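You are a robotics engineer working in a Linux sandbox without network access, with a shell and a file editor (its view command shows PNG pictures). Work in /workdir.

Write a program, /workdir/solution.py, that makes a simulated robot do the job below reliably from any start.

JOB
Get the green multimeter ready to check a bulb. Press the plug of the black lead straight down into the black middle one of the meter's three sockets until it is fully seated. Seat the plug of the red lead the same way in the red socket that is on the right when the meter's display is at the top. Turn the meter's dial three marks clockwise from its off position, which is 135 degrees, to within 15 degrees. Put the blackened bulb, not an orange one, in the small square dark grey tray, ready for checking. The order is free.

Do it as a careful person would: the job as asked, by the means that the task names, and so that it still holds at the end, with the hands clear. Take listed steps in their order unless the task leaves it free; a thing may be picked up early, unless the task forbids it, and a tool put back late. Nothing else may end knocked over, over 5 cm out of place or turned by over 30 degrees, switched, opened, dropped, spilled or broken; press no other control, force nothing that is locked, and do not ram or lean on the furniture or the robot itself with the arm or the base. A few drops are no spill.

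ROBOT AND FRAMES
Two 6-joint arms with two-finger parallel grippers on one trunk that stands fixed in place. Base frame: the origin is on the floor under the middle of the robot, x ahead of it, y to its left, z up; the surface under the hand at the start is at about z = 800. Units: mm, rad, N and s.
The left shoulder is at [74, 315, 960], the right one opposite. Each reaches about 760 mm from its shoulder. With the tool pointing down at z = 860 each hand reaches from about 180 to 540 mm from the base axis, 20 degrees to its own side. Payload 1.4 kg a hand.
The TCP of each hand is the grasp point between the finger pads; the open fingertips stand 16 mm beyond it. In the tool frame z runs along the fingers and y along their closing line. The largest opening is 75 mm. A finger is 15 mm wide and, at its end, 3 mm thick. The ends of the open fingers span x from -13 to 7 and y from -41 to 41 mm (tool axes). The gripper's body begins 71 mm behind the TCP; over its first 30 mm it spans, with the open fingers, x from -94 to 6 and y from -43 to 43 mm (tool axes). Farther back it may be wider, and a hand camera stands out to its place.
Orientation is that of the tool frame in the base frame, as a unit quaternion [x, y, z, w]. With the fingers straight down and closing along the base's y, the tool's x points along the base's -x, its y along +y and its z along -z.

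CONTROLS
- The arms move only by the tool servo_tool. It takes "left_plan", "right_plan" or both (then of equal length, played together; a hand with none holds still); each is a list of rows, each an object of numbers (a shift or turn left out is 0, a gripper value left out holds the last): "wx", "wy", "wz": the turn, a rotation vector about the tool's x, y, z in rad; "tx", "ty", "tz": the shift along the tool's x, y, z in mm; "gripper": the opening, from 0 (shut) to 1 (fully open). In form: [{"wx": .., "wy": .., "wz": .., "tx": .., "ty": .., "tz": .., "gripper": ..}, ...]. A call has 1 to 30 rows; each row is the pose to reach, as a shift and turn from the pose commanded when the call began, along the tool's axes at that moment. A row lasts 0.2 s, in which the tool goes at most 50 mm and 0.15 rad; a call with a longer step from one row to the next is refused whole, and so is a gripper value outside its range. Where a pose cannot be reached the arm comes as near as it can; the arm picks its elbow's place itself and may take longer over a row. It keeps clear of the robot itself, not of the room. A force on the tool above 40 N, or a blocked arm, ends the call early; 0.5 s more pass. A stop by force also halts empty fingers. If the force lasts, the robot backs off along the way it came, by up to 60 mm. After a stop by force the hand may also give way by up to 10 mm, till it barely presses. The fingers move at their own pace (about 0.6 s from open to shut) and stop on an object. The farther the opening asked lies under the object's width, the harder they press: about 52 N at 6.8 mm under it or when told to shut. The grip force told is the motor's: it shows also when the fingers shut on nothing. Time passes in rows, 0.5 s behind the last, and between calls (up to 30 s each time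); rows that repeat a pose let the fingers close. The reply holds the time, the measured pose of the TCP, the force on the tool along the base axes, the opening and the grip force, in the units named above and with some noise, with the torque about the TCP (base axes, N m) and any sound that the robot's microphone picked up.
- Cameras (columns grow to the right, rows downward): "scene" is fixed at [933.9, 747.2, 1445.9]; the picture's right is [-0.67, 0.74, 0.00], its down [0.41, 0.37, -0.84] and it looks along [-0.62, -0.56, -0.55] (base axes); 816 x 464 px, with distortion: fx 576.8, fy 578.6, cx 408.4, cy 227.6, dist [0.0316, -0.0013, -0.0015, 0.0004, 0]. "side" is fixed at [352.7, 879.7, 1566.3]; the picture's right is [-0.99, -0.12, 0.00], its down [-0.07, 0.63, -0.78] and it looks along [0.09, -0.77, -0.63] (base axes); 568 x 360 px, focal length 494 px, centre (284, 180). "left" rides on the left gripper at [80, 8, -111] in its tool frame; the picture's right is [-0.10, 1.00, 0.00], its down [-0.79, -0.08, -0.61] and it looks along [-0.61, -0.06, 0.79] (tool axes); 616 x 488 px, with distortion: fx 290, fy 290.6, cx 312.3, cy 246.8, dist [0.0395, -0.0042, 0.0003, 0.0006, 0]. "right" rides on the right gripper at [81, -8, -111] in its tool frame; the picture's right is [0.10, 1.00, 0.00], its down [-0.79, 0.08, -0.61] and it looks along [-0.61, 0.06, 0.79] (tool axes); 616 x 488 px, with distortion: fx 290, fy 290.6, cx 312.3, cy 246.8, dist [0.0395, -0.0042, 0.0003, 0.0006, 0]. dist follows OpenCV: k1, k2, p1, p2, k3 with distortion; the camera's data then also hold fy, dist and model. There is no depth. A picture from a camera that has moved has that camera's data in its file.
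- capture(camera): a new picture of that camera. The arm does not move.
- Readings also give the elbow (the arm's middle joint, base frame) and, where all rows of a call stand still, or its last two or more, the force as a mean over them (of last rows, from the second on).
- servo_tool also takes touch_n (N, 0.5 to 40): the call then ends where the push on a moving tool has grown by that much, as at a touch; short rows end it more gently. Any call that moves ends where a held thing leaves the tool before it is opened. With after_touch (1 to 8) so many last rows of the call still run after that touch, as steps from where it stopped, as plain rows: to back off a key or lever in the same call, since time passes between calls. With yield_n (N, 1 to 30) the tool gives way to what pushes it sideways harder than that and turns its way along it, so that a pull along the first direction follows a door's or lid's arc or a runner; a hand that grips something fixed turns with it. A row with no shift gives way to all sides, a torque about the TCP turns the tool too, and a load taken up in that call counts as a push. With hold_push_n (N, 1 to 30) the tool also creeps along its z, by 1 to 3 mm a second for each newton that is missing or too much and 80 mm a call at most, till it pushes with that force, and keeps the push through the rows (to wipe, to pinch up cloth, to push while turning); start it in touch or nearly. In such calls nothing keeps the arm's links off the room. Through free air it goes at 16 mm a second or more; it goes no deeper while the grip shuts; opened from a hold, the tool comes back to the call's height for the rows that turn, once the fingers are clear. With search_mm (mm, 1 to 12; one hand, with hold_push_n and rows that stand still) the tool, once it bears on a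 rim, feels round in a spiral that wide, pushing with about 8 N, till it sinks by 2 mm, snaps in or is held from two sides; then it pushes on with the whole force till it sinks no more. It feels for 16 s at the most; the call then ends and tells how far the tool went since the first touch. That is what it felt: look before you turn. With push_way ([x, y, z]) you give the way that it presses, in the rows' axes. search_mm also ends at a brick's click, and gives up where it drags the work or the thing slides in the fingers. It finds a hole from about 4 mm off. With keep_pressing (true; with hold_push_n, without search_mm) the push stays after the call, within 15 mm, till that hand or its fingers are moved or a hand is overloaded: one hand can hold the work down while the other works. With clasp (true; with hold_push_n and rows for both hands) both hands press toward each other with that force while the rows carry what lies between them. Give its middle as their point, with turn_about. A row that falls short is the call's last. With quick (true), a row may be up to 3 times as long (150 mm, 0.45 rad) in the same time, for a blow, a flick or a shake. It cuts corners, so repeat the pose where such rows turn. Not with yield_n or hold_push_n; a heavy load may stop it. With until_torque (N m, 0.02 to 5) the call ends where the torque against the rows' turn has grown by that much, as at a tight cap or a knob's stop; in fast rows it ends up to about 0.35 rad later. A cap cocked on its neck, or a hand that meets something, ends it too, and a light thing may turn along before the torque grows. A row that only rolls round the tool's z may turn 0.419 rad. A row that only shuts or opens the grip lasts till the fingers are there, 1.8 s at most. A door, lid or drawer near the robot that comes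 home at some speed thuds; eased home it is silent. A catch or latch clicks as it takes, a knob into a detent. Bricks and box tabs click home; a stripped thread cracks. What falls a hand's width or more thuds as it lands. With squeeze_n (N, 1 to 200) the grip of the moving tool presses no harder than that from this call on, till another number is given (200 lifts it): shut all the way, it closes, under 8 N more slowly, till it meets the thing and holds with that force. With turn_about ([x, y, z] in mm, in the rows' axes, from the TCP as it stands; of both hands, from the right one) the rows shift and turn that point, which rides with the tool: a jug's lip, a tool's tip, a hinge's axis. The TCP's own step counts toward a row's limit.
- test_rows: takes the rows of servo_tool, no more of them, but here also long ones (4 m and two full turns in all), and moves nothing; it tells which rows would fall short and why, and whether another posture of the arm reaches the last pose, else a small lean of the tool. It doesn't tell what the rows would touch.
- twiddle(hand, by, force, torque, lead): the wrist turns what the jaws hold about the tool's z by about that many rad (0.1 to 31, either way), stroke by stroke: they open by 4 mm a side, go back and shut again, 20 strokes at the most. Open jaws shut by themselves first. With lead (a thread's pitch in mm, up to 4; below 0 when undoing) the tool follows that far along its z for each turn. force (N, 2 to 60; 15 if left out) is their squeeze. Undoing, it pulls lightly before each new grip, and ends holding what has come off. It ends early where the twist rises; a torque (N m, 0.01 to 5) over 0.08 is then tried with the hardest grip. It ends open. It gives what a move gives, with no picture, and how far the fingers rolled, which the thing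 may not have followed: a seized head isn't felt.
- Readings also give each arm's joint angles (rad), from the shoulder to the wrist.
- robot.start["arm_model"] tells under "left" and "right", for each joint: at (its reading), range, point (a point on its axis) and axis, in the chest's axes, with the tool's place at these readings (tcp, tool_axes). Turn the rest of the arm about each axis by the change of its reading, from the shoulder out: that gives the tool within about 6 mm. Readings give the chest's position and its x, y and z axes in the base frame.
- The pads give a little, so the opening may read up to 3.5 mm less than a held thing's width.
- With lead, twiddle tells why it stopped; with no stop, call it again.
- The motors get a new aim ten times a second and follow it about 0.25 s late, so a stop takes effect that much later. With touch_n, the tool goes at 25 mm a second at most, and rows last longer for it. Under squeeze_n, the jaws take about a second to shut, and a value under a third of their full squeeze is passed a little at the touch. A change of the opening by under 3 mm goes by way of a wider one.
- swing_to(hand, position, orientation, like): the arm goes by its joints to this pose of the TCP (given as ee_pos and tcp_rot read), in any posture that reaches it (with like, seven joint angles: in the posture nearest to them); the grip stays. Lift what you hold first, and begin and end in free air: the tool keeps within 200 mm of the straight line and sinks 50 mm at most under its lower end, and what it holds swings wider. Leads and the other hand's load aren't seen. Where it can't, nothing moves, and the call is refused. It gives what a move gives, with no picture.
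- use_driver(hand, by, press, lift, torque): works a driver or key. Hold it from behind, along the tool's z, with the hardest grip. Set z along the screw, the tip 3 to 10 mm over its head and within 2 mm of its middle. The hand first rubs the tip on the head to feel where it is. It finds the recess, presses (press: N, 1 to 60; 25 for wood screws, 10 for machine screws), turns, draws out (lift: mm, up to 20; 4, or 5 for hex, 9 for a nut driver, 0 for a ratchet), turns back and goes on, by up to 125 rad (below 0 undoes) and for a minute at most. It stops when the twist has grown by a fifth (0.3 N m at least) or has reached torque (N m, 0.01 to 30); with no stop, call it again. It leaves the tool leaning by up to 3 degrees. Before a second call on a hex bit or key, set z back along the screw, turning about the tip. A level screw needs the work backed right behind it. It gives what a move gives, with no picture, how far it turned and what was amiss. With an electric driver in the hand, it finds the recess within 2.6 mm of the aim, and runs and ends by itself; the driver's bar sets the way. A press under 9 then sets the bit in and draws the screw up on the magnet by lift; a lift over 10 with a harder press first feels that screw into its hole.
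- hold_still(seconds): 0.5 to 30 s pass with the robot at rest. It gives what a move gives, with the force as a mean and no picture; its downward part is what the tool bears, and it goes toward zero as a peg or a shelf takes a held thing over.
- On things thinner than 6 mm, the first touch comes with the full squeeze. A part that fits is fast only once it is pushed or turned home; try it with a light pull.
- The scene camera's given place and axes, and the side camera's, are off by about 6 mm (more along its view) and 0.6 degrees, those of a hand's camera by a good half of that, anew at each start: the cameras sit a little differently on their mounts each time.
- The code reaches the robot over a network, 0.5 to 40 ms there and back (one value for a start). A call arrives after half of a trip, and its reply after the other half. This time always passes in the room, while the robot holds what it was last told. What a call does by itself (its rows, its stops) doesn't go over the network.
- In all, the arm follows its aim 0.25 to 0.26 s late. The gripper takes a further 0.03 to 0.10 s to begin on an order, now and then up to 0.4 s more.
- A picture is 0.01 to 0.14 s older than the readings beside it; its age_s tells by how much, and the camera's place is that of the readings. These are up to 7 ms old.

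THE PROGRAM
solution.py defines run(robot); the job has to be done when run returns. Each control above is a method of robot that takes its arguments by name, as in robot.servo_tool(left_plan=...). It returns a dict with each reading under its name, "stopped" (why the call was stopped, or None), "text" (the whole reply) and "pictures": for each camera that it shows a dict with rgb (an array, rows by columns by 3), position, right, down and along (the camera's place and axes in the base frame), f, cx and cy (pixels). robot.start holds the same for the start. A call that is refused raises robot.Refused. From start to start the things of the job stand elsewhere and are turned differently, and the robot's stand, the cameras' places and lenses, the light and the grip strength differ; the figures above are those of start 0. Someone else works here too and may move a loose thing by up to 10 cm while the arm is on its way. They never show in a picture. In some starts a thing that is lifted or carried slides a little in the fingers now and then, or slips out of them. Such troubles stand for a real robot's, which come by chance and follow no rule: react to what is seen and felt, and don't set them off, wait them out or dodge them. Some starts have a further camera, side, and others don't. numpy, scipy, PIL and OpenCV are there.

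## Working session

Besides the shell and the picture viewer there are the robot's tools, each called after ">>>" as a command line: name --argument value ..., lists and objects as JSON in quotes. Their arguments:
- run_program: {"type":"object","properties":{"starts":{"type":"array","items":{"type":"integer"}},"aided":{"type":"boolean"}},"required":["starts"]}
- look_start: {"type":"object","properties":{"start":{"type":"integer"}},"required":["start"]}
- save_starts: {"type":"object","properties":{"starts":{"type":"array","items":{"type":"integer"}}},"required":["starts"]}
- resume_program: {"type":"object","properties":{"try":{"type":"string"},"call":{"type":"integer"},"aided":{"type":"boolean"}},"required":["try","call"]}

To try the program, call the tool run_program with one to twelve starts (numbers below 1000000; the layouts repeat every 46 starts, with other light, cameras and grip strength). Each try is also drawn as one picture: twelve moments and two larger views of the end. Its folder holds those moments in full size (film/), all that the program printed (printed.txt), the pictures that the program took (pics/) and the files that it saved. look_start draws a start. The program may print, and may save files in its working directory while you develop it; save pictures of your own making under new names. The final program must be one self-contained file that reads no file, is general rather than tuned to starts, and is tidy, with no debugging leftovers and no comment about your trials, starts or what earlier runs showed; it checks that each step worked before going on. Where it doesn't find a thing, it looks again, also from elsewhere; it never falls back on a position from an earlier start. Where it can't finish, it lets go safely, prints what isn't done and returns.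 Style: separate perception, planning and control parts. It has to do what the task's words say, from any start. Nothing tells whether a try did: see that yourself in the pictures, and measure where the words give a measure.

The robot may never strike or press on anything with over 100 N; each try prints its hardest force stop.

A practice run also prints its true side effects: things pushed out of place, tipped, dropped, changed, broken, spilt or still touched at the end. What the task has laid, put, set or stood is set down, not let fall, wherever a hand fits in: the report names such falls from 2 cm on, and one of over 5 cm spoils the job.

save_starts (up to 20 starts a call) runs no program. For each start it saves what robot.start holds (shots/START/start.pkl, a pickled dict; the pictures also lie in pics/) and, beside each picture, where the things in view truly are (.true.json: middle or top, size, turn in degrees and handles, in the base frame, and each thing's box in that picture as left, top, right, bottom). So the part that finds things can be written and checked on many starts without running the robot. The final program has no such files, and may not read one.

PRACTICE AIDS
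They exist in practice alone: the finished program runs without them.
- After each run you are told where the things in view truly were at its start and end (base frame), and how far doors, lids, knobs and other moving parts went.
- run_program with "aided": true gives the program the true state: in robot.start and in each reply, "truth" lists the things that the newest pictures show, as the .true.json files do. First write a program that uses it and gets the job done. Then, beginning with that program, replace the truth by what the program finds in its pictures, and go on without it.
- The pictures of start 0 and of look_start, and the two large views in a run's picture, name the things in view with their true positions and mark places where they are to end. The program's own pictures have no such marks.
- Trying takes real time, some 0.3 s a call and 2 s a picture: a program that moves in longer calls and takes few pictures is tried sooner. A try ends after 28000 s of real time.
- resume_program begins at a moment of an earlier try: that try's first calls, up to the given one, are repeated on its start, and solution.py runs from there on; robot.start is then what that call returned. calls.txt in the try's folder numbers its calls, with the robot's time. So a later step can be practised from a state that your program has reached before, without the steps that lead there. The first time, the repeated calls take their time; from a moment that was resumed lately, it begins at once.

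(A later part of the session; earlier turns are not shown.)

```bash
cd /workdir/dev; cat src/g_job.py
```

```text
# ======================================================================================
# The job
# ======================================================================================

class Job:
    # Places that a hand's camera is aimed at, one after another, to search the bench.
    SURVEY = {"left": [(480, 260), (620, 300), (400, 130), (600, 130), (450, 420)],
              "right": [(540, -140), (400, -230), (600, -280), (380, -50), (620, -20)]}

    def __init__(self, robot):
        self.calibration = Calibration()
        readings = dict(robot.start)
        self.arms = {hand: Arm(robot, hand, self.calibration, readings) for hand in SIDE}
        self.eyes = Eyes(robot, self.arms, self.calibration)
        self.planner = Planner(self.calibration)
        self.seen, self.first_seen = {}, {}  # the things' poses
        self.dial = None  # its angle, if that was read since it was last turned
        self.seated = self.eyes.seated.values()
        self.held = {}  # what each hand holds
        self.drawn, self.turned = np.zeros(3), 0.0  # how the robot has moved the meter
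        self.mounted = set()

    @property
    def meter(self):
        return self.calibration.meter()

    # --- Looking ---------------------------------------------------------------------

    def park(self, hand):
        arm = self.arms[hand]
        if norm(arm.pose[:3, 3] - park_pose(hand)[:3, 3]) > 30:
            arm.rise(TRAVEL_Z + 25)
            arm.travel(park_pose(hand), opening=OPEN)

    def clear_hands(self):
        for hand in SIDE:
            self.park(hand)

    def look_at(self, hand, target, swing=0.0, distance=210.0):
        """Clear the bench of the other arm and aim this hand's camera at a point."""
        arm = self.arms[hand]
        self.park(OTHER[hand])
        arm.travel(self.planner.viewpoint(hand, target, swing, distance))
        if hand not in self.mounted and arm.opening > 70 and self.eyes.learn_mount(hand):
            self.mounted.add(hand)
        return self.eyes.look(hand)

    def survey(self, hand):
        """Views of the bench: the fixed cameras' first, then the hand's from several places."""
        yield from self.eyes.overviews()
        for x, y in self.SURVEY[hand]:
            yield self.look_at(hand, np.array([x, y, BENCH_Z]), distance=270)[0]

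    def sight_meter(self, hand, swing=0.0):
        """A close view of the meter; it is searched for if it is not where it was."""
        if any(self.calibration.trusted.values()):
            view, seen = self.look_at(hand, place(self.meter, DIAL), swing, 190)
            if seen is not None:
                return view
        for overview in self.survey(hand):
            pose, score = spot_meter(overview)
            if score > 0.25:
                self.calibration.doubt_meter(12, pose)
                view, seen = self.look_at(hand, place(self.meter, DIAL), swing)
                if seen is not None:
                    return view
        raise Setback("the meter was not found")

    def locate(self, hand, name, spot, swings=(0,), distance=210.0):
        """A thing's pose and the close views that show it; spot rates what some views show.

        A poor likeness will only do once the whole bench has been searched."""
        def ranked(views):
            return sorted(((merit, pose) for merit, pose in spot(self.meter, views)
                           if norm(pose[:3, 3] - arm_root(hand)) < REACH), key=lambda c: -c[0])

        def leads():
            if name in self.seen:
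                yield self.seen[name]
            for view in self.survey(hand):
                yield from (pose for merit, pose in ranked([view])[:3] if merit > 0.55)

        visited, best = [], (0, None, None)
        for lead in leads():
            while all(norm(lead[:2, 3] - point[:2]) > 45 for point in visited):
                visited.append(np.r_[lead[:2, 3], BENCH_Z + 15])
                views = [self.look_at(hand, visited[-1], swing, distance)[0] for swing in swings]
                for merit, lead in reversed(ranked(views)):  # the best comes last: the next lead
                    if merit > best[0] and norm(lead[:2, 3] - visited[-1][:2]) <= 45:
                        best = merit, lead, views
            if best[0] > max(0.8, 0.87 - 0.02 * len(visited)):
                break
        if best[0] < 0.65:
            raise Stuck(f"the {name} was not found")
        self.seen[name] = best[1]
        self.first_seen.setdefault(name, best[1])
        return best[1:]

    # --- The dial --------------------------------------------------------------------

    def dial_angle(self, hand):
        """The dial's angle; if a lead has since come to lie on its pointer, the last one read."""
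        for swing in (0, 0.6, -0.6):
            angle = read_dial(self.sight_meter(hand, swing), self.meter)
            if angle is not None:
                self.dial = angle
                break
        if self.dial is None:
            raise Setback("the dial's pointer was not seen")
        return self.dial

    def set_dial(self):
        hand = "left"
        for stroke in range(8):
            angle = self.dial_angle(hand)
            if abs(angle - DIAL_GOAL) < 7 * DEG:
                return
            if stroke == 0:
                self.draw_meter_near()
            marks = abs(DIAL_GOAL - angle) / DIAL_MARK
            angles = np.linspace(angle, DIAL_GOAL, max(2, round(3 * marks) + 1))
            self.dial = None
            try:
                hand = self.stroke_dial([self.meter] * len(angles), angles, -3 * UP, hand)
            except Stuck:
                self.slide_meter(self.drawn - 30 * unit(from_shoulder("left", self.meter)))
        raise Setback("the dial does not stay at its mark")

    def slide_meter(self, way):
        """Slide the meter by its dial until it lies this way from where it was found.

        On the way it is turned back, no faster than the dial's detent will bear."""
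        hand, angle = "left", self.dial_angle("left")
        for _ in range(5):
            before, rest = self.meter, way - self.drawn
            if norm(rest) < 15:
                return
            steps = np.linspace(0, rest, 2 + int(norm(rest) / 10))
            rate = np.clip(-self.turned / norm(rest), -0.003, 0.003)
            meters = [frame(step) @ before @ turn("z", rate * norm(step)) for step in steps]
            hand = self.stroke_dial(meters, [angle] * len(meters), 2 * UP + unit(rest), hand)
            angle = self.dial_angle(hand)
            self.drawn += (self.meter - before)[:3, 3]
            self.turned += bearing((inv(before) @ self.meter)[:, 0])
        raise Setback("the meter does not slide")

    def draw_meter_near(self):
        """Slide a meter that lies too far off toward the left arm, past the tray and the plugs."""
        if self.planner.socket_reach() < PRESSING_REACH:
            return
        trays, plugs = [self.seen["tray"]] if "tray" in self.seen else [], []
        for colour in COLOURS:
            if colour not in self.eyes.seated:
                with suppress(Stuck):
                    plugs.append(self.find_plug(colour)[0])
        self.slide_meter(self.drawn + self.planner.meter_shift(trays, plugs))

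    def return_meter(self):
        if norm(self.drawn) > 25:
            self.slide_meter(np.zeros(3))

    def stroke_dial(self, meters, angles, force, looking):
        """Take the dial's bar through these places of the meter and angles; gives the hand used."""
        hand, opening, poses = self.planner.dial_stroke(meters, angles, self.seated)
        arm = self.arms[hand]
        poses, slide = inv(self.meter) @ poses, inv(self.meter) @ meters[len(poses) - 1]
        if hand != looking:
            self.sight_meter(hand)
        before = self.meter
        arm.travel(self.meter @ poses[0], opening=opening)
        for height, tolerance in ((14, 3), (0.5, 1.5)):
            if self.eyes.look(hand)[1] is None or norm((self.meter - before)[:3, 3]) > 10:
                break
            arm.settle(raised(self.meter @ poses[0], height), tolerance)
        else:
            if abs(arm.grip(30) - (opening - 20)) < 5:
                poses = self.meter @ poses @ inv(self.meter @ poses[0]) @ arm.pose
                aims = [arm.aim] + [arm.bearing_on(pose, 12 * UP, force) for pose in poses]
                arm.play([aim for pair in zip(aims, aims[1:]) for aim in np.linspace(*pair, 4)[1:]])
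                arm.press(frame(arm.pose[:3, 3], poses[-1, :3, :3]), 12 * UP, 0)
                self.calibration.move_meter(slide[:3, 3])
            arm.open(opening)
        arm.rise()
        arm.open()
        return hand

    # --- Holding things ----------------------------------------------------------------

    def holds(self, arm):
        return arm.hand in self.held and arm.opening > 0.6 * self.held[arm.hand].width

    def check_hold(self, arm):
        if not self.holds(arm):
            raise Setback(f"the {self.held[arm.hand].name} slipped out of the fingers")

    def carry(self, arm, goal, straight=False):
        went = arm.move(goal, 10 if straight else 15, straight)
        self.seen[self.held[arm.hand].name] = arm.pose @ self.held[arm.hand].pose
        self.check_hold(arm)
        if not went and norm((arm.pose - goal)[:3, 3]) > 25:
            raise Setback(f"the {arm.hand} hand was held up")

    def carry_over(self, arm, goal, height):
        """Lift what the hand holds to this height and carry it to above a pose of the hand."""
        point = self.held[arm.hand].point
        for pose, straight in ((arm.pose, True), (goal, False)):
            self.carry(arm, raised(pose, max(0, height - place(pose, point)[2])), straight)

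    def release(self, arm):
        self.held.pop(arm.hand, None)
        if arm.opening < 30:
            arm.open(max(19, arm.opening + 9))
        arm.rise()
        arm.open()

    def let_go(self):
        """Put back what a hand still holds where it took it, and clear both hands."""
        for arm in self.arms.values():
            if self.holds(arm):
                held = self.held[arm.hand]
                goal = held.home @ inv(held.pose)
                with suppress(Setback):
                    if norm((goal - arm.pose)[:2, 3]) > 15:
                        self.carry_over(arm, goal, TRAVEL_Z)
                    self.seen[held.name] = held.home
                    arm.settle(raised(goal, 6), 3)
                    arm.press(raised(goal, -2), held.point, 1)
            self.release(arm)

    # --- The plugs -------------------------------------------------------------------

    def find_plug(self, colour):
        """A loose plug's pose, close views of it and boxes round what is in the way."""
        plug, views = self.locate("left", colour + " plug", partial(spot_plug, colour), (-0.6, 0.6))
        others = [] if self.seated else spot_plug(OTHER[colour], self.meter, views)
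        others = [pose for merit, pose in others if merit > 0.85]
        boxes = plug_boxes(others[0]) if others else []
        return plug, views, meter_boxes(self.meter, self.seated) + boxes

    def close_in(self, colour, plug, hold, opening):
        """Bring the open fingers round a plug, looking on the way; gives its pose as last seen."""
        arm, spread = self.arms["left"], doubt(3, (0.03, 0.03, 0.08))
        arm.travel(plug @ hold, opening=opening)
        for least, height in ((0.5, 25), (0.4, 0), (0.25, None)):
            view, _ = self.eyes.look("left")
            fit, merit = follow_plug(view, colour, plug, spread + doubt(1.5, 0.02))
            if merit < least:
                raise Setback(f"the {colour} plug is no longer where it was")
            plug, spread = fit.pose, fit.spread
            if height is not None or norm((plug @ hold - arm.pose)[:3, 3]) > 2.5:
                arm.settle(raised(plug @ hold, height or 0), 3 if height else 1.5)
        return plug

    def pinch(self, take, widths, name):
        """Set the open fingertips down on the bench and shut them on something thin."""
        arm = self.arms["left"]
        arm.press(raised(take, -3), 15 * UP, 2, wobble=1.5)
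        if not widths[0] < arm.grip(30) < widths[1]:
            raise Setback(f"the fingers missed the {name}")
        arm.press(arm.pose, 15 * UP, 0)

    def draw_out(self, colour):
        """Lift a plug that cannot be seen or taken by its lead, and lay it on the open bench."""
        arm, name = self.arms["left"], colour + " plug"
        plug, home = self.seen[name], self.first_seen[name]
        target = np.average([plug[:2, 3], home[:2, 3], LEADS_FROM], 0, weights=(2, 1, 1))
        view, _ = self.look_at("left", np.r_[target, BENCH_Z])
        take, lay = self.planner.lead_pull(spot_lead(view, colour), plug, home,
                                           meter_boxes(self.meter, self.seated))
        arm.travel(take, opening=40)
        arm.settle(raised(take, 4), 3)
        self.pinch(take, (1, 6), colour + " lead")
        arm.rise(LEAD_Z)
        arm.move(raised(lay, LEAD_Z - lay[2, 3]), 15)
        arm.settle(lay, 4)
        self.release(arm)
        self.seen[name] = lay

    def stand_up(self, colour, plug, boxes):
        """Take a fallen plug by its tail and stand it on its pin, loose between the fingers."""
        arm, name = self.arms["left"], colour + " plug"
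        take, hold, stand = self.planner.righting(plug, self.first_seen[name], boxes)
        plug = self.close_in(colour, plug, inv(plug) @ raised(plug @ take, 4), 24)
        self.pinch(plug @ take, (3.5, 10), name)
        held = self.held["left"] = Held(name, plug @ take @ inv(hold), arm)
        goal = stand @ inv(held.pose)
        for pose in (arm.pose, goal):
            self.carry(arm, raised(pose, TRAVEL_Z + 10 - pose[2, 3]), True)
        arm.settle(raised(goal, 6), 3)
        arm.settle(raised(goal, -1), tries=1)
        del self.held["left"]
        self.seen[name] = level(stand, BENCH_Z)
        arm.settle(self.seen[name] @ loose_hold(hold), 4, stride=15, opening=17)
        return self.seen[name]

    def slide_to_barrel(self, colour, plug, hold):
        """Slide the loose fingers along a plug's tail into a hold; gives its pose as last seen."""
        arm, spread = self.arms["left"], doubt(3, (0.15, 0.08, 0.12))
        for short in (12, 0, None):
            view, _ = self.eyes.look("left")
            fit, merit = follow_plug(view, colour, plug, spread)
            plug = fit.pose if merit > 0.4 else plug
            if merit > 0.7:  # from where it was clearly seen, it can only rock between the fingers
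                spread = doubt((1, 2, 0.7), (0.15, 0.03, 0.06))
            if short is not None:
                upright = arm.pose @ squared(inv(arm.pose) @ plug)
                arm.settle(upright @ frame((short, 0, 0)) @ hold, 3 if short else 1.5)
        return plug

    def grip_plug(self, colour, least):
        """Grip a plug by its barrel, having first stood it up if it lies badly."""
        arm = self.arms["left"]
        plug, views, boxes = self.find_plug(colour)
        tail = tail_heading(views, colour, plug)
        try:
            hold, trail = self.planner.plug_grasp(colour, plug, tail, self.seated, boxes)
        except Stuck:
            plug = self.stand_up(colour, plug, boxes)
            tail += wrap(bearing(plug[:, 0]) - tail)
            hold, trail = self.planner.plug_grasp(colour, plug, tail, self.seated, boxes,
                                                  heading_of(arm.pose))
            plug = self.slide_to_barrel(colour, plug, hold)
        else:
            plug = self.close_in(colour, plug, hold, 36)
        if 7.8 < arm.grip(200) < 10:
            held = self.held["left"] = HeldPlug(colour, plug, arm, trail)
            for lift in (0, 25):  # lifted, it shows above what may have hidden it
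                self.carry(arm, raised(arm.pose, lift), True)
                view, _ = self.eyes.look("left", learn=False)
                held.has_slid(view, arm.pose)
                if held.likeness(view, arm.pose) > least:
                    return held
        raise Setback(f"the fingers got no good hold on the {colour} plug")

    def take_plug(self, colour):
        """Try for a good hold on a plug, asking a little less of its likeness each time."""
        for least in (0.45, 0.42, 0.38):
            try:
                return self.grip_plug(colour, least)
            except Setback as setback:
                self.let_go()
                if isinstance(setback, Stuck) and colour + " plug" in self.first_seen:
                    self.draw_out(colour)
        return self.grip_plug(colour, 0.3)

    def over_seat(self, held, seat, height):
        """The tool's pose with the pin's tip this high over the mouth of its socket."""
        return raised(self.meter @ seat, SEATED_DEPTH + height) @ inv(held.pose)

    def pin_place(self, held, seat):
        """Where the pin's tip is, from the mouth of its socket; the loaded arm reads too low."""
        arm = self.arms["left"]
        meter = self.eyes.look("left", learn=False)[1]
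        meter = inv(raised(arm.pose, 1)) @ self.meter if meter is None else meter
        return place(inv(meter @ seat), held.point) - SEATED_DEPTH * UP

    def as_expected(self, held):
        """Look whether the meter and the plug in the fingers are where they were."""
        arm, before = self.arms["left"], self.meter
        self.check_hold(arm)
        view, seen = self.eyes.look("left")
        slid = held.has_slid(view, arm.pose)
        if seen is None:
            self.sight_meter("left")
        return seen is not None and not slid and norm((self.meter - before)[:3, 3]) < 10

    def bring_plug(self, held):
        """Carry the plug over its socket; gives its seat on the meter."""
        arm = self.arms["left"]
        for _ in range(5):
            seats = self.planner.seating(held.colour, inv(held.pose), held.trail, self.seated)
            seat = cheapest(seats, f"the {held.colour} socket is out of reach")
            goal = self.over_seat(held, seat, 30)
            self.carry_over(arm, goal, LEAD_Z if norm((goal - arm.pose)[:2, 3]) > 60 else CARRY_Z)
            self.carry(arm, goal, True)
            if self.as_expected(held):
                arm.settle(self.over_seat(held, seat, 12), 3)
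                if self.as_expected(held):
                    return seat
        raise Setback(f"the {held.name} could not be brought over its socket")

    def insert(self, held, seat):
        """Set the pin down where the hole most likely is until it sinks in, and push it home.

        Gives False if the plug or the meter has shifted meanwhile."""
        arm = self.arms["left"]
        search = HoleSearch(place(inv(held.pose), self.eyes.mounts["left"][:3, 3]) - PLUG_HEAD)
        for _ in range(14):
            arm.settle(self.over_seat(held, seat, search.face + 6), 1.5)
            if not self.as_expected(held):
                return False
            arm.land(held.point, place(self.meter @ seat, search.aim() + SEATED_DEPTH * UP))
            arm.press(raised(arm.pose, -3), held.point, 5, wobble=3)
            tip = self.pin_place(held, seat)
            self.check_hold(arm)
            if search.sunk(tip) and self.push_home(held, seat, search, tip):
                return True
            search.missed(tip)
            arm.press(arm.pose, held.point, 0)
            arm.move(raised(arm.pose, search.face + 6 - tip[2]), 3, True)
        raise Setback(f"the {held.name} did not find its socket")

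    def push_home(self, held, seat, search, tip):
        """Press a plug whose tip has sunk in until it snaps; gives whether it is seated."""
        arm, hole = self.arms["left"], seat @ frame(tip * [0.8, 0.8, 0])
        snapped, way = arm.heard("snap"), np.sign(search.expected - tip[0])
        for goal, force in self.planner.pushes(inv(held.pose), hole, way, self.seated):
            arm.press(goal, held.point, force, wobble=2 * (force > 12))
            snapped = snapped or arm.heard("snap")
            if snapped:
                arm.press(goal, held.point, force + 3, wobble=2)
            depth = search.face - self.pin_place(held, seat)[2]
            if snapped or not 4.5 < depth < SEATED_DEPTH + 4:
                break
        arm.press(arm.pose, held.point, 1)
        return snapped and depth > 8

    def seat_plug(self, colour):
        if colour in self.eyes.seated:
            return
        self.sight_meter("left")
        self.draw_meter_near()
        held = self.take_plug(colour)
        for _ in range(5):
            seat = self.bring_plug(held)
            if self.insert(held, seat):
                self.eyes.seated[colour] = seat
                return self.release(self.arms["left"])
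        raise Setback(f"the {colour} plug did not go into its socket")

    # --- The bulb --------------------------------------------------------------------

    def find_tray(self):
        return self.locate("right", "tray", spot_tray, distance=260)

    def take_bulb(self, tray):
        arm, name = self.arms["right"], "blackened bulb"
        bulb, views = self.locate("right", name, spot_bulb)
        hold = self.planner.bulb_grasp(bulb, tray, views[0])
        bulb = level(bulb, bulb[2, 3])
        arm.travel(bulb @ hold, opening=39)
        for height in (45, 22):
            arm.settle(raised(bulb @ hold, height), 3)
            view, _ = self.eyes.look("right")
            near = [(-merit, pose) for merit, pose in spot_bulb(self.meter, [view])
                    if merit > 0.3 and norm((pose - bulb)[:3, 3]) < 15]
            bulb[:2, 3] = cheapest(near, f"the {name} is no longer where it was")[:2, 3]
        arm.settle(bulb @ hold, 2)
        if norm((arm.pose - bulb @ hold)[:2, 3]) > 5 or not 22.5 < arm.grip(15) < 27:
            raise Setback(f"the fingers missed the {name}")
        self.held["right"] = Held(name, bulb, arm)
        return self.held["right"]

    def lay_bulb(self, held, tray):
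        """Carry the bulb low over the bench and set it down in the tray."""
        arm = self.arms["right"]
        for _ in range(3):
            goal = cheapest(self.planner.bulb_placings(inv(held.pose), tray),
                            "the tray is out of reach")
            way = between(arm.pose[:3, 3], goal[:3, 3], 10)
            free = gaps(way, meter_boxes(self.meter)).min() > 45
            self.carry_over(arm, goal, BENCH_Z + (55 if free else 85))
            if tray_shows(self.eyes.look("right")[0], tray):
                arm.settle(raised(goal, 6), 3)
                self.check_hold(arm)
                arm.press(raised(goal, -2), held.point, 2)
                return self.release(arm)
            tray, _ = self.find_tray()
        raise Setback("the tray is not where it was")

    def tray_bulb(self):
        if not self.calibration.trusted["right"]:
            self.sight_meter("right")
        for _ in range(3):
            tray, views = self.find_tray()
            if bulb_in(views[0], tray):
                return
            self.lay_bulb(self.take_bulb(tray), tray)
        raise Setback("the bulb does not show in the tray")


def run(robot):
    job = Job(robot)
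    bulb = "the blackened bulb is not in the tray", job.tray_bulb
    dial = "the dial is not set", job.set_dial
    plugs = [(f"the {colour} plug is not seated", partial(job.seat_plug, colour))
             for colour in COLOURS]
    meter = "the meter is not back in its place", job.return_meter
    hands = "the hands are not clear", job.clear_hands
    undone = {}
    for lack, step in (hands, bulb, dial, *plugs, *plugs, meter, dial, meter, bulb, hands):
        for _ in range(4):
            try:
                step()
                undone.pop(lack, None)
                break
            except (Setback, robot.Refused) as setback:
                undone[lack] = setback
                with suppress(robot.Refused):
                    job.let_go()
    for lack, setback in undone.items():
        print(f"Not done: {lack} ({setback}).")
```

```bash
cd /workdir/dev; sed -n '/^PLUG\|^# --- The plug/,$p' src/c_things.py | head -260
```

```text
PLUG_HEAD = np.array([0.0, 0.0, 25.0])
PLUG_BALLS = np.array([[0, 0, -7.8, 5], [0, 0, -2, 4.8], [0, 0, 3.5, 5], [8, 0, 3, 3.6],
                       [14, 0, 3, 3.2], [19.5, 0, 3, 2.8], [26, 0, 3, 1.6]])  # about the head
PLUG_FEET = np.vstack([PLUG_BALLS[:6], [0, 0, -24, 1]])
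PLUG_ATTITUDES = [DEG, DEG, 1] * np.array(
    [(0, 0, 0), (0, 74, 0), (0, -74, 0), (0, 180, 0.06)]
    + [(pitch, 0, 0.04) for pitch in (-80, -35, 25, 50)]
    + [(pitch, side * roll, 0.04) for side in (-1, 1)
       for pitch, roll in ((0, 35), (0, 98), (35, 45), (-40, 40))])


def gleam_bonus(view, heads):
    """For each pose of a plug's head: the pin of a lying plug should gleam."""
    pin = view.pixels(place(heads, between((0, 0, 1), (0, 0, PIN_LENGTH - 2), 5) - PLUG_HEAD))
    gleam = sample(view.blurred("gleam", 1), pin).mean(1)
    return 0.25 * (gleam - 0.35) * ramp(np.abs(heads[:, 2, 2]), 0.85, 0.6)


def rod_outline(eye, start, end, radii, count):
    """Points, directions along and directions outward of a tapering rod's silhouette."""
    axis = unit(end - start)
    across = unit(np.cross(axis, eye - start))
    lines = [(between(start + s * radii[0] * across, end + s * radii[1] * across, count),
              np.tile(axis, (count, 1)), np.tile(s * across, (count, 1))) for s in (-1, 1)]
    spokes = ring(2 * count)[:, :2] @ [across, np.cross(axis, across)]
    for middle, radius, way in ((start, radii[0], -axis), (end, radii[1], axis)):
        rim = spokes[(spokes @ (eye - middle)) * (way @ (eye - middle)) < 0]
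        lines.append((middle + (radius - CHAMFER) * rim, np.cross(axis, rim), rim + way))
    return [np.vstack(column) for column in zip(*lines)]


def plug_outline(colour, with_pin, eye):
    """The silhouette of a plug and the near edge of its lit top, about its head."""
    pin = -PLUG_HEAD, PIN_LENGTH * UP - PLUG_HEAD, (PIN_RADIUS,) * 2
    barrel = pin[1], PLUG_HEIGHT * UP - PLUG_HEAD, (BARREL_RADIUS,) * 2
    root = TAIL_HEIGHT * UP - PLUG_HEAD
    tail = root, root + [TAIL_LENGTH, 0, 0], TAIL_RADII
    toward = unit(eye * [1, 1, 0])
    near = ring(24)[(ring(24) @ toward > 0.5) & (unit(eye)[2] > 0.25)]
    top = barrel[1] + (BARREL_RADIUS - CHAMFER) * near, np.cross(UP, near), near - UP
    parts = [(rod_outline(eye, *barrel, 12), tail, colour), (top, tail, "light"),
             (rod_outline(eye, *tail, 8), barrel, colour)]
    if with_pin and toward[0] < 0.9:  # else the lead hangs before the pin
        parts.append((rod_outline(eye, *pin, 6), barrel, "black"))
    pieces = []
    for (points, along, outward), (start, end, radii), shade in parts:
        offsets = between(start, end, 6)[None] - points[:, None]
        apart = norm(np.cross(offsets, unit(points - eye)[:, None]), axis=2)
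        free = (apart - np.linspace(*radii, 6)).min(1) > 0.8
        pieces.append((points[free], along[free], outward[free], shade))
    return outline_of(pieces)


def fit_plug(view, colour, guess, spread, expected=None):
    """The plug's exact pose near a guess; the spread is that of its head."""
    head = frame(PLUG_HEAD)
    dark_pin = guess[2, 2] > 0.8 and guess[2, 3] < BENCH_Z + 15  # standing, it mirrors the bench
    fit = fit_edges(view, guess @ head, partial(plug_outline, colour, dark_pin), spread,
                    (4, 3, 2, 2), None if expected is None else expected @ head)
    return fit._replace(pose=fit.pose @ inv(head))


def follow_plug(view, colour, expected, spread):
    """The plug's fit within some millimetres of where it is expected, and its merit."""
    scale = np.linalg.cholesky(spread).T

    def score(trials, _):
        poses = expected @ frame(PLUG_HEAD) @ screw(trials @ scale)
        return (silhouette_score(view, colour, poses, PLUG_BALLS) + gleam_bonus(view, poses)
                - 0.003 * (trials**2).sum(1))

    best, value = maximise(score, 1.5 * np.random.default_rng(0).normal(size=(400, 6)), 5, 150)
    rough = expected @ frame(PLUG_HEAD) @ screw(best @ scale) @ frame(-PLUG_HEAD)
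    fit = max((fit_plug(view, colour, start, spread, expected) for start in (expected, rough)),
              key=lambda fit: fit.matched)
    return fit, (value + fit.share) / 2


def spot_plug(colour, meter, views):
    """Merits and poses of what may be the loose plug of this colour, judged in all the views."""
    for first, *others in permutations(views):
        for head, score in match_resting(first, colour, PLUG_BALLS, PLUG_FEET, PLUG_ATTITUDES,
                                         meter, gleam_bonus)[:24]:
            fit = fit_plug(first, colour, head @ frame(-PLUG_HEAD), doubt(2, (0.15, 0.12, 0.2)))
            merits = [(score + fit.share) / 2]
            for view in others:
                fit, merit = follow_plug(view, colour, fit.pose, fit.spread + doubt(2.5, 0.02))
                merits.append(merit)
            yield np.mean(merits), fit.pose


def tail_heading(views, colour, plug):
    """The heading of a plug's tail, counted round the way that its lead bends."""
    bends, share = np.linspace(-2.4, 2.4, 49), np.linspace(0, 1, 30)
    end, heading = place(plug, (TAIL_LENGTH, 0, TAIL_HEIGHT)), bearing(plug[:, 0])
    flat = 2 * np.cumsum(np.exp(1j * (heading + np.outer(bends, share))), 1)
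    drop = np.broadcast_to((BENCH_Z + 4 - end[2]) * np.sin(1.4 * share)**2, flat.shape)
    pixels = [view.pixels(end + np.dstack([flat.real, flat.imag, drop])) for view in views]
    bend = bends[sum(sample(view.blurred(colour, 4), path).sum(1)
                     for view, path in zip(views, pixels)).argmax()]
    return wrap(heading + bend) - bend


def spot_lead(view, colour):
    """Merits and poses (x along it) of what may be pieces of a lead that lie on the bare bench."""
    line = between((-14, 0, 0), (14, 0, 0), 9)
    sides = np.vstack([line + [0, y, 0] for y in (-12, -6, 6, 12)])
    marks = [(colour, 1, line), (colour, -2, sides), ("ground", 1, sides)]
    turns = screw(np.outer(np.arange(0, 180, 6) * DEG, np.eye(6)[5]))
    for pixel in thick_spots(view, colour, LEAD_RADIUS):
        poses = frame(view.on_level(pixel, BENCH_Z + 8)) @ turns
        scores = mark_score(view, marks, poses, 1)
        yield scores.max() - 1, poses[scores.argmax()]


class Held:
    """A thing between the fingers: where it was taken, its pose in the tool frame, its width."""

    def __init__(self, name, home, arm):
        self.name, self.home, self.pose, self.width = name, home, inv(arm.pose) @ home, arm.opening

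    @property
    def point(self):
        return self.pose[:3, 3]


def squared(plug):
    """A plug's pose in the tool frame once barrel and tail lie midway between the pads."""
    along, across = unit(plug[:3, 2] * [1, 0, 1]), [0, np.sign(plug[1, 1]), 0]
    return frame(place(plug, PLUG_HEAD) * [1, 0, 1],
                 np.c_[np.cross(across, along), across, along]) @ frame(-PLUG_HEAD)


class HeldPlug(Held):
    def __init__(self, colour, home, arm, trail):
        super().__init__(colour + " plug", home, arm)
        self.colour, self.trail, self.pose = colour, trail, squared(self.pose)

    def sighting(self, view, tool):
        """The merit and the pose of its best fit in a view, wherever it has slid along the pads."""
        sight = place(self.pose, PLUG_HEAD) - place(inv(tool), view.eye)
        across, options = unit(np.cross([0, 1, 0], sight)), []
        for shift in np.arange(-8, 9) * 1.5:
            fit = fit_plug(view, self.colour, tool @ frame(shift * across) @ self.pose,
                           doubt((1, 0.15, 1), (0.008, 0.05, 0.15)))
            surprise = 0.08 + 0.003 * abs(shift) if shift else 0
            options.append(((fit.matched / 30 + fit.share) / 2 - surprise, fit.pose))
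        return max(options, key=lambda option: option[0])

    def has_slid(self, view, tool):
        """Whether a view shows it clearly elsewhere in the fingers; that pose is then taken up."""
        merit, pose = self.sighting(view, tool)
        ends = [[0, 0, PIN_LENGTH], [0, 0, PLUG_HEIGHT]]
        before, after = (view.pixels(place(plug, ends)) for plug in (tool @ self.pose, pose))
        slid = merit > 0.5 and norm(after - before, axis=1).max() > 3
        if slid:
            self.pose = squared(inv(tool) @ pose)
        return slid

    def likeness(self, view, tool):
        """How well a view bears out the pose that it is taken to have."""
        return follow_plug(view, self.colour, tool @ self.pose,
                           doubt((1.2, 0.15, 1.8), (0.008, 0.05, 0.15)))[1]


BULB_BALLS = np.array([[0, 0, 0, GLOBE_RADIUS], [10, 0, 0, 9], [20, 0, 0, 7.5], [27, 0, 0, 7.5]])
BULB_LYING = np.array([[9 * DEG, 0, 0]])


def spot_bulb(meter, views):
    """Merits and poses of what may be the blackened bulb: a smoky globe with a bright cap."""
    view, cloud = views[0], np.vstack([ring(8) + [0, 0, z] for z in (-0.5, 0, 0.5)])
    for pose, score in match_resting(view, "drab", BULB_BALLS, BULB_BALLS, BULB_LYING, meter):
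        globe, cap = (np.percentile(sample(view.balanced, view.pixels(place(pose, points))), 75, 0)
                      for points in (7 * cloud, 4.5 * cloud + [24, 0, 0]))
        around = view.pixels(place(pose, BULB_MIDDLE + 22 * ring(24)))
        orange = sample(view.colour["orange"], around)
        faults = ramp(globe[0], 100, 130), ramp(cap[2] - globe[2], 45, 10), ramp(orange.sum(), 0, 2)
        yield score - 0.3 * sum(faults), pose


def bulb_in(view, tray):
    """Whether a smoky globe shows against the bluish floor of the tray."""
    grid = np.moveaxis(np.mgrid[-44:45, -44:45, 0:1][..., 0], 0, -1)
    pixels = view.pixels(place(tray, grid))
    r, _, b = cv2.split(sample(view.balanced, pixels))
    warmth = (r - b) / (r + b + 1)
    smoky = ((warmth > np.median(warmth) + 0.07) & (r < 95)) * sample(view.clear, pixels)
    return cv2.blur(smoky, (15, 15), borderType=cv2.BORDER_CONSTANT).max() > 0.7
```

```bash
cd /workdir/dev; cat he.py; echo ------; cat hh.py; echo -----; cat hd.py; echo ----; cat x10.py
```

```text
from sol import *
import pickle,sys,time
from multiprocessing import Pool
np.set_printoptions(suppress=True,precision=1,linewidth=200)
D=pickle.load(open('hd.pkl','rb'))
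def vw(h):
    v=View(h['pic'],h['pose']); v.clear=h['clear'].astype(np.float32)
    v.__dict__['balanced']=cv2.GaussianBlur(v.rgb.astype(np.float32),(0,0),0.7)*h['gain'].astype(np.float32); return v
PITCH=np.arange(-40,41,5); SHIFT=np.arange(-14,14.1,0.4); YAW=np.arange(-24,25,6); SIDE_=(-.5,-.25,0,.25,.5)
def terms(v,colour,held):
    """per pitch,yaw,side,shift: raw falls"""
    head=held@frame(PLUG_HEAD); across=unit(np.cross([0,1,0],head[:3,3]-v.eye)); R=np.zeros((len(PITCH),len(YAW),len(SIDE_),len(SHIFT),8))
    moves=(SHIFT[None,:,None]*across+np.array(SIDE_)[:,None,None]*[0,1,0]).reshape(-1,1,3)
    for a,p in enumerate(PITCH):
      for b,y in enumerate(YAW):
        P=head@turn('y',p*DEG)@turn('z',y*DEG); eye=place(inv(P),v.eye)
        o=plug_outline(colour,False,eye); n0=len(o.points)
        pin=rod_outline(eye,-PLUG_HEAD,(PIN_LENGTH-4)*UP-PLUG_HEAD,(PIN_RADIUS,)*2,6); keep=pin[0][:,2]<-15.01
        pts,along,outw=(np.vstack([u,w[keep]]) for u,w in zip(o[:3],pin))
        start=v.pixels(place(P,pts)); al,ou=(v.pixels(place(P,pts+0.2*w))-start for w in(along,outw))
        n=unit(al[:,::-1]*[1,-1]); n*=np.sign((n*ou).sum(1,keepdims=True))
        px=v.pixels(place(P,pts)+moves); clear=sample(v.clear,px)>.99
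        f=lambda im,m:(sample(im,px-n)-sample(im,px+n))[:,m]
        sh=np.r_[o.shade,['pin']*keep.sum()]; tail=np.hypot(pts[:,0],pts[:,1])>5.2
        out=[]
        for m in((sh==colour)&~tail,(sh==colour)&tail): out.append(((np.clip(f(v.shade[colour],m),-1,3)/3-.3)*clear[:,m]).sum(1))
        m=sh=='light'; out.append(((np.clip(f(v.shade['light'],m),-1,2)/2-.3)*clear[:,m]).sum(1))
        for m in((sh=='pin')&(pts[:,2]>-24.99),(sh=='pin')&(pts[:,2]<=-24.99)): out.append(((np.clip(norm(f(v.balanced,m),axis=-1)/30,0,1)-.5)*clear[:,m]).sum(1))
        side=unit(np.cross(eye,[0,1,0])); plane=np.array([side,unit(np.cross(eye,side))])
        inner=(PLUG_BALLS[:6,None,:3]+(PLUG_BALLS[:6,3,None,None]-1.2)*(ring(10)[:,:2]@plane)).reshape(-1,3)
        q=v.pixels(place(P,inner)+moves); miss=(1-sample(v.colour[colour],q))*sample(v.clear,q)
        out+= [-miss[:,:30].sum(1),-miss[:,30:].sum(1),clear[:,:n0].sum(1)]
        R[a,b]=np.array(out).T.reshape(len(SIDE_),len(SHIFT),-1)
    return R.astype(np.float16)
def one(g): return [terms(vw(h),h['colour'],h['held']) for h in g]
if __name__=='__main__':
    t=time.time(); R=Pool().map(one,D); pickle.dump(R,open('/tmp/he.pkl','wb')); print(time.time()-t)
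------
from he import *
R=pickle.load(open('/tmp/he.pkl','rb'))
def sim(W,margin,sp):
  for c in('red','black'):
   for tw in(0,1):
    E=[];F=[]
    for g,r in zip(D,R):
        if g[0]['colour']!=c or (place(inv(g[0]['held']),g[0]['pose'][:3,3])[0]>0)!=tw: continue
        Ss=[(t.astype(np.float32)@np.float32(W)).max((1,2)) for t in r]
        for p0,s0 in [(0,0)]+list(product((-20,-10,0,10,20),(-6,-3,0,3,6))):
            p,s=p0,s0; gains=[]
            for S in Ss[bool(p0 or s0):]:
                Q=S-((PITCH[:,None]-p)/sp)**2-abs(SHIFT-s)/4
                z=S[PITCH==p][0][abs(SHIFT-s)<1.3].max(); gains.append(Q.max()-z)
                if gains[-1]>margin: a,b=np.unravel_index(Q.argmax(),Q.shape); p,s=PITCH[a],SHIFT[b]
            if p0==s0==0: F.append(max(gains))
            elif abs(p0)==20: E.append((abs(p),abs(s)))
    E=np.array(E); print(' ',c,tw,'null gain max %.1f'%max(F),'pitch err<=5,10',(E[:,0]<=5).mean().round(2),(E[:,0]<=10).mean().round(2),'shift',np.percentile(E[:,1],[50,90,100]))
for a in sys.argv[1:]: print(a); sim(*eval(a))
-----
# compact data set of in-hand views
from hv import *
import os
D=pickle.load(open('hd.pkl','rb')) if os.path.exists('hd.pkl') else []
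have={g[0]['run'] for g in D}
for g in groups(sys.argv[1]):
    if g[0]['run'] in have: continue
    out=[]
    for h in g[:7]:
        if norm(h['held']-g[0]['held'])>1e-6 and (len(out)>1): break
        v=hview(h); x0,y0=210,130; s=np.s_[y0:y0+190,x0:x0+170]
        pic={k:h['pic'][k] for k in('f','fy','dist','cx','cy') if k in h['pic']}; pic['cx']-=x0; pic['cy']-=y0; pic['rgb']=v.rgb[s].copy()
        gain=v.balanced[s].mean((0,1))/pic['rgb'].mean((0,1))
        tilt=[t['tilt'] for t in h['truth'] if h['colour'] in t['name']]
        out.append(dict(run=h['run'],i=h['i'],colour=h['colour'],pic=pic,gain=gain,pose=v.pose,clear=v.clear[s]>0,held=g[0]['held'],tool=h['tool'],tilt=tilt))
    D.append(out)
pickle.dump(D,open('hd.pkl','wb')); print(len(D),sum(map(len,D)))
----
def run(robot):
    job=Job(robot); job.clear_hands(); job.sight_meter("left"); arm=job.arms["left"]
    rng=np.random.default_rng(int(robot.start["left_ee_pos"][0]*10))
    take=job.take_plug; done=set()
    def tp(colour):
        held=take(colour)
        if colour not in done:
            done.add(colour); a=rng.choice([-1,1])*rng.uniform(14,25); note("SETBACK inject",round(a))
            held.pose=held.pose@frame(16*UP)@turn("y",a*DEG)@frame(-16*UP)
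        return held
    job.take_plug=tp
    for colour in ("red","black"):
        for k in range(2):
            try:
                job.seat_plug(colour); break
            except Setback: job.let_go()
    job.clear_hands()
```

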